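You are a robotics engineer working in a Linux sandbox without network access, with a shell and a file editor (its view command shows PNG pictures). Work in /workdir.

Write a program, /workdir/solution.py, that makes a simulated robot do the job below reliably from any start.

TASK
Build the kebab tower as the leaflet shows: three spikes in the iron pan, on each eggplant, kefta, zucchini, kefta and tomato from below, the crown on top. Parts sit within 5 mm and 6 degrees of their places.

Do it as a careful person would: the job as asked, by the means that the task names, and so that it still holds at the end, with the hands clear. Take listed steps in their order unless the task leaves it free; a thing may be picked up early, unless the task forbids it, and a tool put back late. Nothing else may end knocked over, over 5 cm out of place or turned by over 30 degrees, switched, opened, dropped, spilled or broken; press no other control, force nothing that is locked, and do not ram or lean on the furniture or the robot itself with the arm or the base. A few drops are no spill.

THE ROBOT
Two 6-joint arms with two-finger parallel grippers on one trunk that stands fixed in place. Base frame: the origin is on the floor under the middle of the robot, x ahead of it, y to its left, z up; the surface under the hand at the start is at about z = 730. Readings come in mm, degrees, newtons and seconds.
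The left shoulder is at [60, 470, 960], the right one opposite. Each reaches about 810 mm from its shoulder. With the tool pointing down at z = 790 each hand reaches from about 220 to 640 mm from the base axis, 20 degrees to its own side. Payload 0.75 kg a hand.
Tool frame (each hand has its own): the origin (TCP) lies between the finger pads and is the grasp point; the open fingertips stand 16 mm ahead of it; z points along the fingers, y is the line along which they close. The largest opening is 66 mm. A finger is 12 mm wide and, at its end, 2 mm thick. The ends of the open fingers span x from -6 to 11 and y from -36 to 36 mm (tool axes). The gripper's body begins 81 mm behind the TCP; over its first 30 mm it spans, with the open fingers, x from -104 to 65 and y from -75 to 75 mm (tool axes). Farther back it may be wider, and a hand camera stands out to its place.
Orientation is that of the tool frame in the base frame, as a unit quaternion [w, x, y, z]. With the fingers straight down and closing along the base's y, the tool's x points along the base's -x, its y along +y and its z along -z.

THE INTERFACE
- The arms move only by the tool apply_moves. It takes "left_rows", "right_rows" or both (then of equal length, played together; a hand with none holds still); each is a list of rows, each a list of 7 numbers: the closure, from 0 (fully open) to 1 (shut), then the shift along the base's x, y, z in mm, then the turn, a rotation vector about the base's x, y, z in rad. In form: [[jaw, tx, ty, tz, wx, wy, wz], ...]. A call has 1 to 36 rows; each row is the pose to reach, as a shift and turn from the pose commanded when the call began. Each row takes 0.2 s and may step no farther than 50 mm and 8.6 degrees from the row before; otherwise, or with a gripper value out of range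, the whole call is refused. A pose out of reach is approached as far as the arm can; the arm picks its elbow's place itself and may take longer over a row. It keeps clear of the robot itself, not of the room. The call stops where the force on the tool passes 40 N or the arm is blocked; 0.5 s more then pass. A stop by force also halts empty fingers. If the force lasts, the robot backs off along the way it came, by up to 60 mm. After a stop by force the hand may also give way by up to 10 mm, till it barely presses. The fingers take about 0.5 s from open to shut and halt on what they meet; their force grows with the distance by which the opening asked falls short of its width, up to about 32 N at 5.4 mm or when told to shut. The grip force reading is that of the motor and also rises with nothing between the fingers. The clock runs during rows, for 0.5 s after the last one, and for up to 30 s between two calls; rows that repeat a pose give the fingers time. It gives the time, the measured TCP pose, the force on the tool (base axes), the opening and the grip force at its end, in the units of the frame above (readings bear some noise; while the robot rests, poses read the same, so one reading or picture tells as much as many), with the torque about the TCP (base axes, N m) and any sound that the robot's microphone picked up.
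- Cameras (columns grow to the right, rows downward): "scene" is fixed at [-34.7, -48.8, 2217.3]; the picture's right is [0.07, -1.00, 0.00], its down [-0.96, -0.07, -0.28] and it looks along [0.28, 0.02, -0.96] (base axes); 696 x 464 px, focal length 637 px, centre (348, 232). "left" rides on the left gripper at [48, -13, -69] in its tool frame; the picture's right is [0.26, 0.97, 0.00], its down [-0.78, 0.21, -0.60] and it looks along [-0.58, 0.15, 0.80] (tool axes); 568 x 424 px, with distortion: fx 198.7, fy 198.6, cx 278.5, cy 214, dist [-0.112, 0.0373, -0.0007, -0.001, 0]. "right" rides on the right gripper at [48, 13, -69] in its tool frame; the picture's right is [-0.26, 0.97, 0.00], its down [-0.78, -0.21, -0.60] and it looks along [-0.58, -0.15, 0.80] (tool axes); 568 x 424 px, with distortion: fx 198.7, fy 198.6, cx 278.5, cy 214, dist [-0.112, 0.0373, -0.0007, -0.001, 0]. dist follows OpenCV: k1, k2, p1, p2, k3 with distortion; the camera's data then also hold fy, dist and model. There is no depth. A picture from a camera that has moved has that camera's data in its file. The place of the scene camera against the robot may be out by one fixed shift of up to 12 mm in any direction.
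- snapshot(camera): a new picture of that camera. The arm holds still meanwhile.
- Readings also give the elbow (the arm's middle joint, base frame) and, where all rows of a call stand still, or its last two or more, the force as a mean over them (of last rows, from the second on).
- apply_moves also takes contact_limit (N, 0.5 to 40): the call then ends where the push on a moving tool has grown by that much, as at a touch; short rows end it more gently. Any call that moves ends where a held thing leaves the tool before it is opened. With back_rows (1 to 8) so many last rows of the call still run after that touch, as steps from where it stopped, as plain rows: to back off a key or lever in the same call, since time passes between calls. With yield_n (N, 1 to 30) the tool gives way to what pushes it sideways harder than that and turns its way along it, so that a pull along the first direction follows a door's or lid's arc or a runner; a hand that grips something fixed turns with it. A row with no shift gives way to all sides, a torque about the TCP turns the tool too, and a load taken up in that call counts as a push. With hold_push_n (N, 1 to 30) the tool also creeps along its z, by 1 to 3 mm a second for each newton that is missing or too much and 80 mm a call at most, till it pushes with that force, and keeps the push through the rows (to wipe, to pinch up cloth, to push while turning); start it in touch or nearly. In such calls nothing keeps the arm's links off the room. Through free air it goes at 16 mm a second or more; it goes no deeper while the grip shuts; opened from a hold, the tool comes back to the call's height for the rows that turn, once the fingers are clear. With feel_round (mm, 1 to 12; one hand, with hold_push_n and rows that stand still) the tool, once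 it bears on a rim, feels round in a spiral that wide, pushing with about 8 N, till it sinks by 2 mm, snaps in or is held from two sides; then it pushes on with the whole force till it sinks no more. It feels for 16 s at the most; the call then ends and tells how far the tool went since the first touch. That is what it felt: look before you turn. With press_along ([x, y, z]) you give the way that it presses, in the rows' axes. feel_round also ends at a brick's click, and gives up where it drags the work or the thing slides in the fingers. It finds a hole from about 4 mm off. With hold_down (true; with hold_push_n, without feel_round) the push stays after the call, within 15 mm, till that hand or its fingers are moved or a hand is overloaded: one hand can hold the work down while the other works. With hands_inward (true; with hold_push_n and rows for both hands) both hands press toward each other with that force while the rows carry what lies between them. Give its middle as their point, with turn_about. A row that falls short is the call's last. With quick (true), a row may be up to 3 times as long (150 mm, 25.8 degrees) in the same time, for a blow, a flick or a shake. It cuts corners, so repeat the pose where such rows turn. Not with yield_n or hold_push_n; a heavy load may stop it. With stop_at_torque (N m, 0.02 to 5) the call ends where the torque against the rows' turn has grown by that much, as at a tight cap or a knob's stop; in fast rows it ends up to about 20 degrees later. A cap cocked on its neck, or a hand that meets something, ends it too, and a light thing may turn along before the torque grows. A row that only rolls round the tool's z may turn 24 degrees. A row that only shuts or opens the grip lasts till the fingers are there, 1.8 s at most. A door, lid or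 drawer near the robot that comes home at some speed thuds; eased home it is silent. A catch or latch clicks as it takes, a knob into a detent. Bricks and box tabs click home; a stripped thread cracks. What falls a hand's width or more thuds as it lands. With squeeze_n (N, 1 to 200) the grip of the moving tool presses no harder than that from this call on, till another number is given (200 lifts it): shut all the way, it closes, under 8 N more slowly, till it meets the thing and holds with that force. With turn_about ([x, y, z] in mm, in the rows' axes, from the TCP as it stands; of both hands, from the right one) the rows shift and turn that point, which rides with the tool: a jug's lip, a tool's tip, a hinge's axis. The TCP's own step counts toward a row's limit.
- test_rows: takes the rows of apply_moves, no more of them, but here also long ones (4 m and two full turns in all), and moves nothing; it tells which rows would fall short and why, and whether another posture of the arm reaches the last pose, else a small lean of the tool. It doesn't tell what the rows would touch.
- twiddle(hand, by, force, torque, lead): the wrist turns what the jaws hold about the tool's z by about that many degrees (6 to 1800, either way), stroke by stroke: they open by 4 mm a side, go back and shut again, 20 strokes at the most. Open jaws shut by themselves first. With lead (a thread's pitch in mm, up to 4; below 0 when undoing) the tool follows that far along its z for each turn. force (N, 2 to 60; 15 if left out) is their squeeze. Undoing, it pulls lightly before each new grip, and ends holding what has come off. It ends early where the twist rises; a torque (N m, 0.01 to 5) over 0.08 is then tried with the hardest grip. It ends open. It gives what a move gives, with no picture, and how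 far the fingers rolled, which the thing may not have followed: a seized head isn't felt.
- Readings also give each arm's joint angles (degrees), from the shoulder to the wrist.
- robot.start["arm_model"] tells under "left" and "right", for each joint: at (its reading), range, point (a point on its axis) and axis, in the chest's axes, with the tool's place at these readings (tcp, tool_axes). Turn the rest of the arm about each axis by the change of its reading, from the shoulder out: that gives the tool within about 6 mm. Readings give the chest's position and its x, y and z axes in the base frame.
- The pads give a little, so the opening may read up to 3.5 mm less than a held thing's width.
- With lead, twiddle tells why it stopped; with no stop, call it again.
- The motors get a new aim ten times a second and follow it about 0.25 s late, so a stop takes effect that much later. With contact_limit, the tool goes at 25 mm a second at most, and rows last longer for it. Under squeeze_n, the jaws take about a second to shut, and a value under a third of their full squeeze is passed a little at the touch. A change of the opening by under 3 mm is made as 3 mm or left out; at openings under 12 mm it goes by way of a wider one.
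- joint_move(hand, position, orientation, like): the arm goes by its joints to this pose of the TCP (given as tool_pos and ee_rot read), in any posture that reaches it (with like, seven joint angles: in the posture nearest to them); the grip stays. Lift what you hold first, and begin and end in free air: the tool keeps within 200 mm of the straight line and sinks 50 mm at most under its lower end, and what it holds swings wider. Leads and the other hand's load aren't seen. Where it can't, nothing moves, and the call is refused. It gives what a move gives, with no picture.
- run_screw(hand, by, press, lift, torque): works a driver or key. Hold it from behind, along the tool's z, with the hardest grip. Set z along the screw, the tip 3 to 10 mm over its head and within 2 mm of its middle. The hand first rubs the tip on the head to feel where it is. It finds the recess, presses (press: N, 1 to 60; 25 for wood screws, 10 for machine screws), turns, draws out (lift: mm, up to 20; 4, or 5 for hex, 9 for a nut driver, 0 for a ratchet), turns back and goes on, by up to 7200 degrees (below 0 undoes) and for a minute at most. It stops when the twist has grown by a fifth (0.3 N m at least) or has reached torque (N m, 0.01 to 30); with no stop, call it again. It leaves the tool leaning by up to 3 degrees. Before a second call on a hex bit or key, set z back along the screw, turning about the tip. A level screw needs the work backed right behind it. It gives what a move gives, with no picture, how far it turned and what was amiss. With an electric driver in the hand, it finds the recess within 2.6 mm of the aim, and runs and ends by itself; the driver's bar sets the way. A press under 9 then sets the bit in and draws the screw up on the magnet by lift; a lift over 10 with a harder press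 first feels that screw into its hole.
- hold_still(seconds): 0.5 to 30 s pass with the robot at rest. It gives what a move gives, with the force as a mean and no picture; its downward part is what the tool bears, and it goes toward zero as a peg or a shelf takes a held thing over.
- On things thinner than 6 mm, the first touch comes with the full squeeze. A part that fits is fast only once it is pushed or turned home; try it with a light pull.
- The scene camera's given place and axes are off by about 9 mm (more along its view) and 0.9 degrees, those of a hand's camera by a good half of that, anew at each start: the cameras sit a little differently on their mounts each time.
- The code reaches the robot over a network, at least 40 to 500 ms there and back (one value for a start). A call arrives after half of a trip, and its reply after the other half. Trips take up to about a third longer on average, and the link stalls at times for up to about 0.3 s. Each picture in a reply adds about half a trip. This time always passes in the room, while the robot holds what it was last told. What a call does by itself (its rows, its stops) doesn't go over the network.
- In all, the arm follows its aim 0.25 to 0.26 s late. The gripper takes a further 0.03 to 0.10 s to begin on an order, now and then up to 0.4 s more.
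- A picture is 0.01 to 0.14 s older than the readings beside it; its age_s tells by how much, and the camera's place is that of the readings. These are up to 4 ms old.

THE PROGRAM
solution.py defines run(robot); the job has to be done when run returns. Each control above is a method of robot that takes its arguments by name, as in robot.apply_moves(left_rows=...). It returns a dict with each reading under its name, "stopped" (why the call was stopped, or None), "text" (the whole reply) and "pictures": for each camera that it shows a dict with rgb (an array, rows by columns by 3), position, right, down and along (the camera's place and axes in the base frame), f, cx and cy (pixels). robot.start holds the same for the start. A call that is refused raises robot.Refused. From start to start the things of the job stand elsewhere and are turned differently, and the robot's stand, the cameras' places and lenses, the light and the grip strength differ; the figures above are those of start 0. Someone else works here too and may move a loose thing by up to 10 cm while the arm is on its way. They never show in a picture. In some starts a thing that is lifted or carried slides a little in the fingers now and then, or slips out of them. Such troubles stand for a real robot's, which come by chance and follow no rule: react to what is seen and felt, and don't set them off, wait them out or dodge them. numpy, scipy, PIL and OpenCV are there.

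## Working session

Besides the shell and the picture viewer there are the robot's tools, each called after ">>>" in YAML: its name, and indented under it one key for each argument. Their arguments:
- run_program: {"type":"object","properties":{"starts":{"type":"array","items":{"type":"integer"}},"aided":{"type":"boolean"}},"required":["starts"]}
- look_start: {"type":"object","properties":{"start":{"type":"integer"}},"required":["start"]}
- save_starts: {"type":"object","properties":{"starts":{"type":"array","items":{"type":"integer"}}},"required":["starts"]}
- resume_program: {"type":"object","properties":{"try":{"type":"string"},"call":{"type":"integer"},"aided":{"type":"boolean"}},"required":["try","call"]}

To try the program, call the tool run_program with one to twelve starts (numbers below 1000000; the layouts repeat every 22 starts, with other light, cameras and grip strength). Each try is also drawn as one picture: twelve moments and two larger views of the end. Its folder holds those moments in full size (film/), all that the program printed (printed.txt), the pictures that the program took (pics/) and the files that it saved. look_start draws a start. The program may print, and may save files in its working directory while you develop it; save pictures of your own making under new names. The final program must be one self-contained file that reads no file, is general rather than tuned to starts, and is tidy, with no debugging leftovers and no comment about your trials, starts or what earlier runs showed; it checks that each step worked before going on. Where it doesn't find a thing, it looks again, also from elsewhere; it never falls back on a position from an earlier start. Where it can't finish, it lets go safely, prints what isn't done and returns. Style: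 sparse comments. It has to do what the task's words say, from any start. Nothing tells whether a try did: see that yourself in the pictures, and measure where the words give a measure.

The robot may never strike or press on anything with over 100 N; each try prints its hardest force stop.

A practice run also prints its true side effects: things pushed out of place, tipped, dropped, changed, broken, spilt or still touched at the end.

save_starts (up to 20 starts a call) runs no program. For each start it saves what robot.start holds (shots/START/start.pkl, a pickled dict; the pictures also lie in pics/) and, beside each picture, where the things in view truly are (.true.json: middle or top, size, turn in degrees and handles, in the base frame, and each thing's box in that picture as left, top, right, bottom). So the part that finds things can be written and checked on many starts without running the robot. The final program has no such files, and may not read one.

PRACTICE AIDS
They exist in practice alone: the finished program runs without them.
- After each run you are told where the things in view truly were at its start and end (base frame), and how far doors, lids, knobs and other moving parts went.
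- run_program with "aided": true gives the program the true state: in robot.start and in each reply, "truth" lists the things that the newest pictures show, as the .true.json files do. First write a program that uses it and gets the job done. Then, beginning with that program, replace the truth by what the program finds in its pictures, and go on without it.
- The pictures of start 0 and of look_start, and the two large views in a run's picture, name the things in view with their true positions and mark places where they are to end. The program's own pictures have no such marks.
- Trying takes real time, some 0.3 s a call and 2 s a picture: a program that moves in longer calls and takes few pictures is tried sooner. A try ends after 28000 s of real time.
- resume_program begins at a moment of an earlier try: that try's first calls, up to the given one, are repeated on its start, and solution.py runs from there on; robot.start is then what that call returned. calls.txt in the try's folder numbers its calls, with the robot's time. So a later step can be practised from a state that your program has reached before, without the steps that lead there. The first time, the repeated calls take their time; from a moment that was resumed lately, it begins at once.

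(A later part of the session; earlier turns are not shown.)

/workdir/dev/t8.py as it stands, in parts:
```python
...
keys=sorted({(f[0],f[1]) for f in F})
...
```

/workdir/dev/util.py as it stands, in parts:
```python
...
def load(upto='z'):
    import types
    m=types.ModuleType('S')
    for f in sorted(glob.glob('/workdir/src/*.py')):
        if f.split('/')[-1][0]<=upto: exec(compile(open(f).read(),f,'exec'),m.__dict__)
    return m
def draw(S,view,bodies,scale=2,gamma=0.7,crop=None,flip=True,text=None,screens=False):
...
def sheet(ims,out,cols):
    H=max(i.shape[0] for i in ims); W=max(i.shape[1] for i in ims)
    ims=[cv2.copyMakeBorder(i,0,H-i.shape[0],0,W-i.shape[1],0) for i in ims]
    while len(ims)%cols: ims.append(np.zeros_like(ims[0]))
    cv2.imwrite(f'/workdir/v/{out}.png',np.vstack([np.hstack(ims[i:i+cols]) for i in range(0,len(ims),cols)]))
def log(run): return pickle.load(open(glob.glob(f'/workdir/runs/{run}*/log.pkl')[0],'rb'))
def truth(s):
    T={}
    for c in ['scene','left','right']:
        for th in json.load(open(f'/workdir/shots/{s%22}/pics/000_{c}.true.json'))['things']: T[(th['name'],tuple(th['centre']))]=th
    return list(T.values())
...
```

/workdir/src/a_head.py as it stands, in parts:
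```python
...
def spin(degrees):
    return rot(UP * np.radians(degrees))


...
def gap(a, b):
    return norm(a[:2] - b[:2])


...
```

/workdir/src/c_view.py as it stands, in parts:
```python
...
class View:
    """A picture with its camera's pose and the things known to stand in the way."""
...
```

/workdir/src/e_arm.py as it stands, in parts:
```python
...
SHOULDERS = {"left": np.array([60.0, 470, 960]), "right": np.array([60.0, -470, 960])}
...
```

View /workdir/start0/pics/000_scene.png

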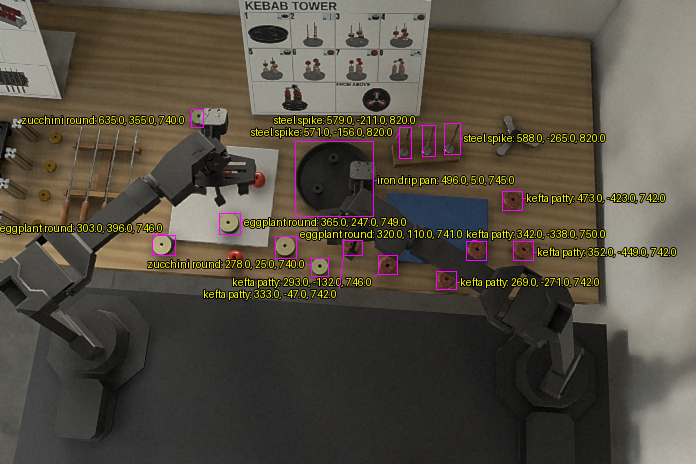

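```bash
cd /workdir && cat > dev/t9.py <<'E'
from util import *
S=load(); L=log('007_start1')
ims=[draw(S,S.View(x['pic']),[],scale=1,text=t+' '+x['cam']) for t,x in L if t in('cal',)]
sheet(ims[:12],'a',3)
E
cd dev && python3 t9.py; cd ..; cat dev/t6.py | head -60; cat dev/t8.py | head -70; cat runs/007_start1/printed.txt | head -30; python3 -c "
import json;d=json.load(open('shots/1/pics/000_scene.true.json'));print(d.keys());print(d['things'][0]);print([ (t['name'],t['centre']) for t in d['things']])"
```

```text
from shapefit import *
S=load(); ref=pickle.load(open('dev/ref.pkl','rb')); KN={'egg':'eggplant','zuc':'zucchini','kef':'kefta','sma':'tomato','iro':'pan','ste':'spike'}
def circ(r,z,at=(0,0),n=30):
    a=np.linspace(0,2*np.pi,n,endpoint=False); return np.c_[at[0]+r*np.cos(a),at[1]+r*np.sin(a),np.full(n,z)]
def tu(prof,at=(0,0),n=30,**k): return S.Solid(np.vstack([circ(r,z,at,n) for r,z in prof]),**k)
def di(r,z,at=(0,0),side=1,n=30,weight=1): return S.Solid(circ(r,z,at,n),facing=S.UP*side,weight=weight)
def make(P,b):
    k=b.kind
    if k in('eggplant','zucchini'):
        r,h,bv=P[k+'_r'],P[k+'_h'],P[k+'_b']
        return [tu([(r-bv,-h),(r,-h+2),(r,h-2),(r-bv,h)]),di(P[k+'_hole'],h),di(r-P[k+'_cut'],h)]
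    if k in('kefta','tomato'):
        return [tu(S.rounded(P[k+'_r'],P[k+'_h'],P[k+'_a'],P[k+'_d']),hides=False),di(P[k+'_hole'],P[k+'_hz'])]
    if k=='pan':
        o=[tu([(P['p_r0'],0),(P['p_r1'],P['p_h'])],n=72,hides=False)]
        for a in (0,120,240):
            c=S.spin(a)@[P['s_R'],0,0]; o+=[tu([(P['s_r'],12),(P['s_r'],26)],c,weight=0,hides=False),di(P['s_r'],30,c),di(P['s_hole'],P['s_hz'],c,weight=2)]
        return o
    if k=='crown':
        o=[tu([(P['n_r0'],P['c_h']+1),(P['n_r1'],P['n_z1']),(P['n_r2'],P['n_z2'])])]
        for a in (0,120,240):
            R=S.spin(a); c=R@[P['c_R'],0,0]
            o+=[tu([(P['c_r'],0),(P['c_r'],P['c_h'])],c,weight=.3),di(P['c_r'],P['c_h'],c)]
            o+=[S.Solid(np.array([[16,y*P['c_w'],P['c_h']],[44,y*P['c_w'],P['c_h']]])@R.T,hides=False,weight=.5) for y in (1,-1)]
        return o
    if k=='spike':
        return [tu([(P['k_r'],P['k_c1']+1),(P['k_r'],P['k_t']),(P['k_tr'],172)]),tu([(P['k_cr'],22),(P['k_cr'],P['k_c1'])],weight=0),di(P['k_cr'],P['k_c1'])]
P=dict(eggplant_r=23.3,eggplant_h=11,eggplant_b=1,eggplant_hole=4.2,eggplant_cut=.7,zucchini_r=20,zucchini_h=10,zucchini_b=1,zucchini_hole=4.2,zucchini_cut=.7,
 kefta_r=22,kefta_h=12,kefta_a=9,kefta_d=9,kefta_hole=4.2,kefta_hz=11.5,tomato_r=19,tomato_h=15,tomato_a=12,tomato_d=12,tomato_hole=4.2,tomato_hz=14,
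 p_r0=90,p_r1=96,p_h=18,s_R=50,s_r=11,s_hole=3.5,s_hz=28.5,k_r=2.5,k_c1=29,k_t=156,k_tr=.6,k_cr=11,n_r0=10,n_r1=13,n_z1=36,n_r2=10,n_z2=42,c_h=15,c_R=50,c_r=10,c_w=8)
scenes=[]
for s in (0,1,2,4,10,13):
    B=[]; mv=[]
    for t in truth(s):
        k=KN.get(t['name'][:3])
        if not k or t['tilt'] or (k=='spike' and t['size'][2]!=172): continue
        p=np.array(t['centre'],float)
        if k=='pan': p[2]=730
        if k=='spike': p[2]=734
        b=S.Body(k,p,S.spin(t['yaw']-30),solids=[]); b.solids=make(P,b); B.append(b); mv.append((b,S.doubt(.3,.2,.3 if k=='spike' else .05,2 if k=='pan' else 0)))
    V=[]
    for h in ('left','right'):
        for q,T,p in ref[s,h]['V']:
            v=S.View(p); v.pose=T; H=T@S.inv(ref[s,h]['M']); v.screens=[S.Body('hand',H[:3,3],H[:3,:3],S.finger_bulk(66),1.5)]; v.q=q; v.h=h; v.s=s
            vis=[b for b in B if v.sees(b.p,10) and S.norm(b.p-v.C)<550 and b.kind in S.FOOD and S.support(v,b)>.45]
            v.only=vis+[b for b in B if b.kind not in S.FOOD and S.norm(b.p-v.C)<450 and v.sees(b.p+[0,0,30],0)]
            if len(v.only)>=3: V.append(v); mv.append((v,S.doubt(3,3,.7,.7)))
    pan=[b for b in B if b.kind=='pan'][0]; y0=S.bearing(pan.R[:,0])
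    S.seek([v for v in V if pan in v.only],pan,S.grid([0],[0],[0],[0],[0],np.radians(np.arange(-1,1.1,1)))); print(s,len(V),'pan yaw rel',S.bearing(pan.R[:,0])-y0)
    T=pickle.load(open('dev/crowns.pkl','rb'))[s]; c=S.Body('crown',[*T[:2,3],730],S.spin(S.bearing(T[:3,0])),solids=[]); c.solids=make(P,c); B.append(c); mv.append((c,S.doubt(5,.1,.05,5)))
    W=[v for v in V if S.norm(c.p-v.C)<450 and v.clear(c.p[None]+[0,0,20])[0]]
    for v in W: v.only.append(c)
    scenes.append((V,B,mv))
P=fit_shape(S,make,P,scenes,reaches=(5,4,3,3,2,2,2,2),pixel=True,fixed=('tomato_h','kefta_h'),prior=1.5)
pickle.dump((P,[(v.s,v.h,v.q,v.pose,len(v.only)) for sc in scenes for v in sc[0]]),open('dev/fit.pkl','wb'))
ims=[]
for k in ('pan','crown','eggplant'):
    c=sorted([(S.norm(b.p-v.C),id(v),id(b),v,b) for sc in scenes for v in sc[0] for b in v.only if b.kind==k],key=lambda x:x[:3])
    for d,_,_,v,b in c[:8:2]:
        im=draw(S,v,[b],4,.6,crop=(b.p+[0,0,80*(k=='spike')],{'pan':110,'spike':110,'crown':70}.get(k,45))); ims.append(cv2.resize(im,(440,440),interpolation=cv2.INTER_AREA))
from util import *
from scipy.optimize import least_squares
S=load(); ref=pickle.load(open('dev/ref.pkl','rb')); P,F=pickle.load(open('dev/fit.pkl','rb'))
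def torques(h,q):
    T,w,e=S.links(h,q); sh=S.SHOULDERS[h]; up=S.about(2,q[0])@S.about(1,q[1]); lo=up@S.about(1,q[2]); a5=(lo@S.about(2,q[3]))[:,1]
    hand=w+70*T[:3,2]-10*T[:3,0]; g=-S.UP
    tq=lambda ax,o,ms:sum(m*ax@np.cross(p-o,g) for m,p in ms)
    ms=[(.8,hand),(.6,(w+e)/2),(.9,(e+sh)/2*1.0)]
    return np.array([0,tq(up[:,1],sh,ms)/700,tq(up[:,1],e,ms[:2])/350,tq(lo[:,2],w,ms[:1])/55,tq(a5,w,ms[:1])/55,tq(T[:3,2],w,ms[:1])/8])
keys=sorted({(f[0],f[1]) for f in F})
for mode in ('offs','offs+mount','offs+flex','offs+mount+flex','offs+mount+sign'):
  res=[];X=[]
  for k in keys:
    V=[f for f in F if f[:2]==k and f[4]>=5]; M=ref[k]['M']
    if len(V)<4: continue
    TQ=[torques(k[1],f[2]) for f in V]
    def r(x):
        e=[]
        for f,tq in zip(V,TQ):
            q=f[2]+np.radians(x[:6]+x[12:18]*(np.tanh(tq*8) if 'sign' in mode else tq))
            T=S.links(k[1],q)[0]@S.pose(x[6:9],S.rot(np.radians(x[9:12])))@M
            piv=T[:3,3]+200*T[:3,2]; D=f[3]@S.inv(T)
            e.append(np.r_[(D@np.r_[piv,1])[:3]-piv,np.degrees(S.turn_of(D[:3,:3]))*5])
        return np.r_[np.concatenate(e),x[:6]/3,x[6:9]/(3 if 'mount' in mode else .01),x[9:12]/(.5 if 'mount' in mode else .01),x[12:]/(1 if 'flex' in mode or 'sign' in mode else .001)]
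    o=least_squares(r,np.zeros(18),loss='soft_l1'); res.append(o.fun[:-18].reshape(-1,6)); X.append(o.x)
    if mode=='offs+mount+flex': print(k,len(V),o.x,np.abs(res[-1]).mean().round(2))
  e=np.vstack(res); print(mode,'rms',e.std(0)/[1,1,1,5,5,5],'mean x',np.mean(X,0))
dict_keys(['time_s', 'things'])
{'name': 'iron drip pan', 'centre': [479.0, 25.0, 745.0], 'size': [192.0, 192.0, 30.0], 'yaw': -89.0, 'tilt': 0, 'foot_top_z': [730.0, 760.0], 'box': [309, 190, 356, 251]}
[('iron drip pan', [479.0, 25.0, 745.0]), ('steel spike', [543.0, -139.0, 820.0]), ('steel spike', [535.0, -193.0, 820.0]), ('steel spike', [527.0, -248.0, 820.0]), ('eggplant round', [273.0, 401.0, 741.0]), ('eggplant round', [366.0, 238.0, 749.0]), ('eggplant round', [536.0, 263.0, 749.0]), ('kefta patty', [429.0, -313.0, 750.0]), ('kefta patty', [364.0, -460.0, 742.0]), ('kefta patty', [711.0, -238.0, 742.0]), ('zucchini round', [682.0, 311.0, 740.0]), ('zucchini round', [270.0, 238.0, 740.0]), ('zucchini round', [323.0, 87.0, 740.0]), ('kefta patty', [293.0, 2.0, 742.0]), ('kefta patty', [322.0, -67.0, 742.0]), ('kefta patty', [465.0, -440.0, 742.0])]
```

View /workdir/v/a.png

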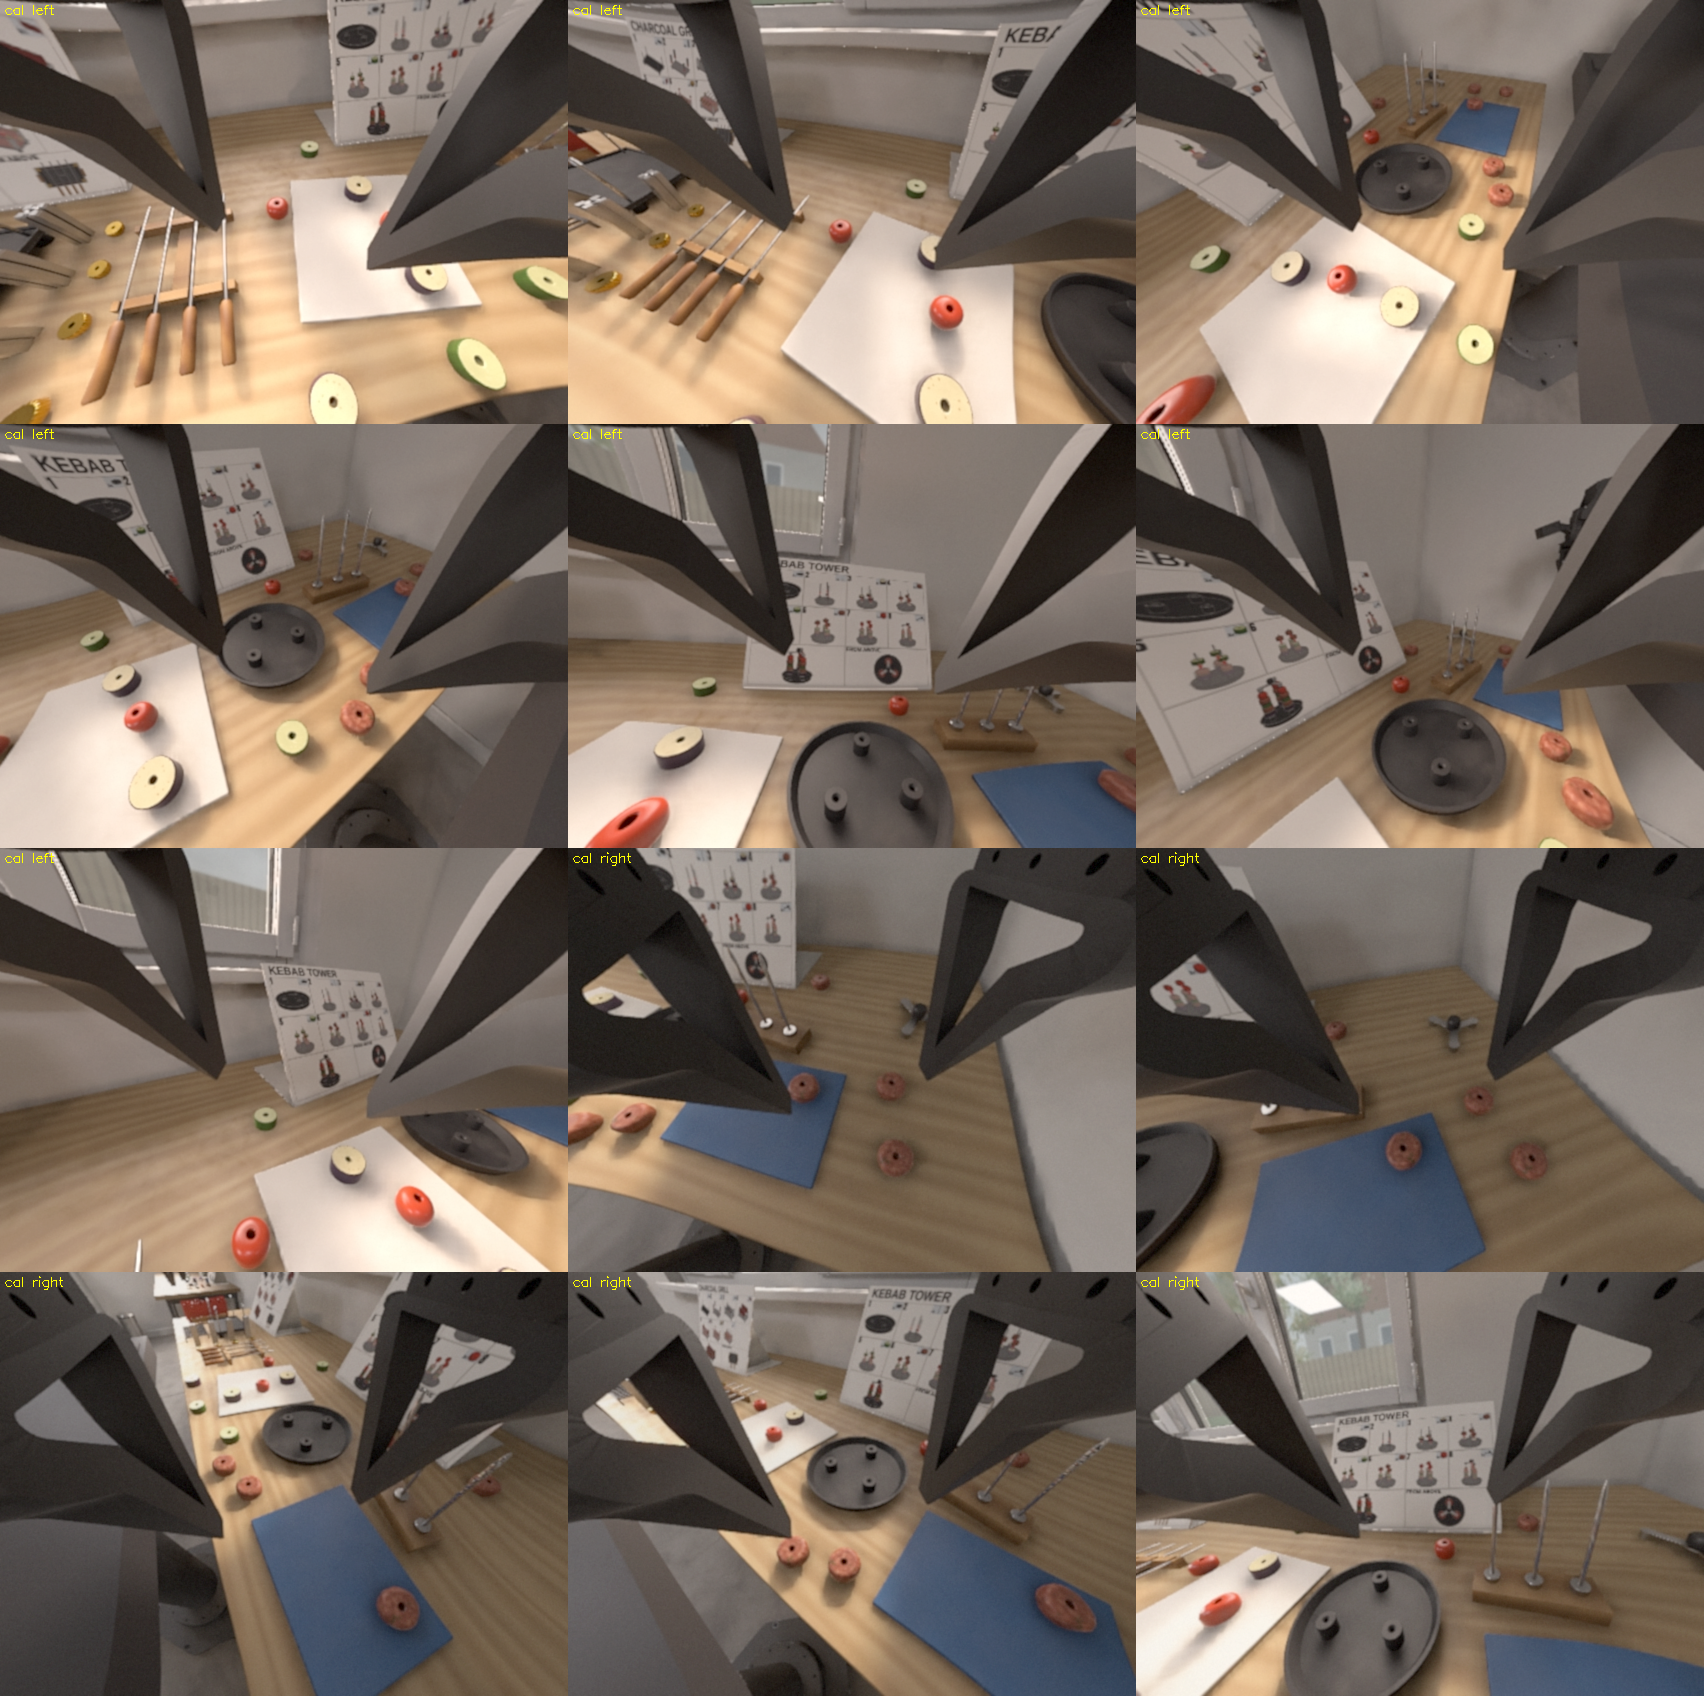

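```bash
cd /workdir/dev && cat > t10.py <<'E'
from util import *
S=load()
for s in range(20):
    T=truth(s); pan=[t for t in T if t['name'][:3]=='iro'][0]; c=np.array(pan['centre'])
    so=[c+S.spin(pan['yaw']-30)@k for k in S.CORNERS]
    d=[[int(S.gap(p,S.SHOULDERS[h])) for p in so] for h in ('left','right')]
    far=[(t['name'][:3],int(min(S.gap(np.array(t['centre']),sh) for sh in S.SHOULDERS.values()))) for t in T if t['name'][:3]!='iro']
    print(s,c[:2],pan['yaw'],d,'worst',np.min(d,0).max(),max(far,key=lambda f:f[1]),min(far,key=lambda f:f[1]))
E
python3 t10.py; cat ../runs/009_start1/notes.txt | head -20; cat ../runs/007_start1/calls.txt | head -8
```

```text
0 [496.   5.] -81.0 [[660, 666, 587], [598, 684, 653]] worst 666 ('ste', 599) ('egg', 254)
1 [479.  25.] -89.0 [[628, 645, 562], [599, 682, 666]] worst 645 ('kef', 691) ('egg', 223)
2 [480.  10.] -90.0 [[639, 657, 574], [588, 671, 655]] worst 657 ('zuc', 684) ('sma', 230)
3 [553.   5.] -94.0 [[687, 717, 631], [635, 719, 701]] worst 717 ('zuc', 686) ('egg', 301)
4 [505.  15.] -98.0 [[644, 676, 590], [608, 687, 681]] worst 676 ('kef', 643) ('kef', 274)
5 [539.  -3.] -86.0 [[690, 707, 624], [622, 707, 679]] worst 707 ('kef', 604) ('kef', 257)
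6 [480. -90.] -90.0 [[721, 731, 650], [519, 604, 578]] worst 604 ('zuc', 686) ('kef', 227)
7 [521. -24.] -89.0 [[692, 710, 626], [593, 678, 654]] worst 678 ('kef', 683) ('kef', 309)
8 [471. -37.] -84.0 [[676, 681, 602], [550, 635, 608]] worst 635 ('kef', 661) ('kef', 232)
9 [492. -95.] -95.0 [[727, 745, 662], [523, 607, 587]] worst 607 ('kef', 641) ('kef', 244)
10 [464.  -1.] -96.0 [[633, 657, 572], [569, 648, 641]] worst 648 ('kef', 718) ('kef', 243)
11 [432. -33.] 177.0 [[579, 664, 635], [569, 535, 620]] worst 620 ('kef', 709) ('kef', 272)
12 [499.  19.] -91.0 [[643, 665, 581], [608, 690, 675]] worst 665 ('kef', 640) ('kef', 237)
13 [522.   6.] -90.0 [[669, 690, 606], [614, 699, 678]] worst 690 ('kef', 653) ('kef', 300)
14 [515. -36.] -89.0 [[698, 714, 631], [581, 666, 641]] worst 666 ('zuc', 663) ('kef', 332)
15 [530. -40.] -90.0 [[710, 728, 644], [589, 674, 649]] worst 674 ('egg', 721) ('kef', 322)
16 [405. -28.] -176.0 [[562, 649, 608], [552, 524, 608]] worst 608 ('zuc', 679) ('kef', 292)
17 [585. -42.] 174.0 [[683, 765, 753], [666, 642, 725]] worst 725 ('zuc', 681) ('kef', 286)
18 [454.  13.] 2.0 [[650, 565, 597], [634, 661, 576]] worst 634 ('ste', 600) ('egg', 276)
19 [480. -90.] -90.0 [[721, 731, 650], [519, 604, 578]] worst 604 ('kef', 663) ('kef', 249)

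1 2.9 s apply_moves
2 8.2 s apply_moves
3 10.0 s apply_moves
4 10.2 s snapshot
5 13.6 s apply_moves
6 13.8 s snapshot
7 20.4 s apply_moves
8 20.6 s snapshot
```

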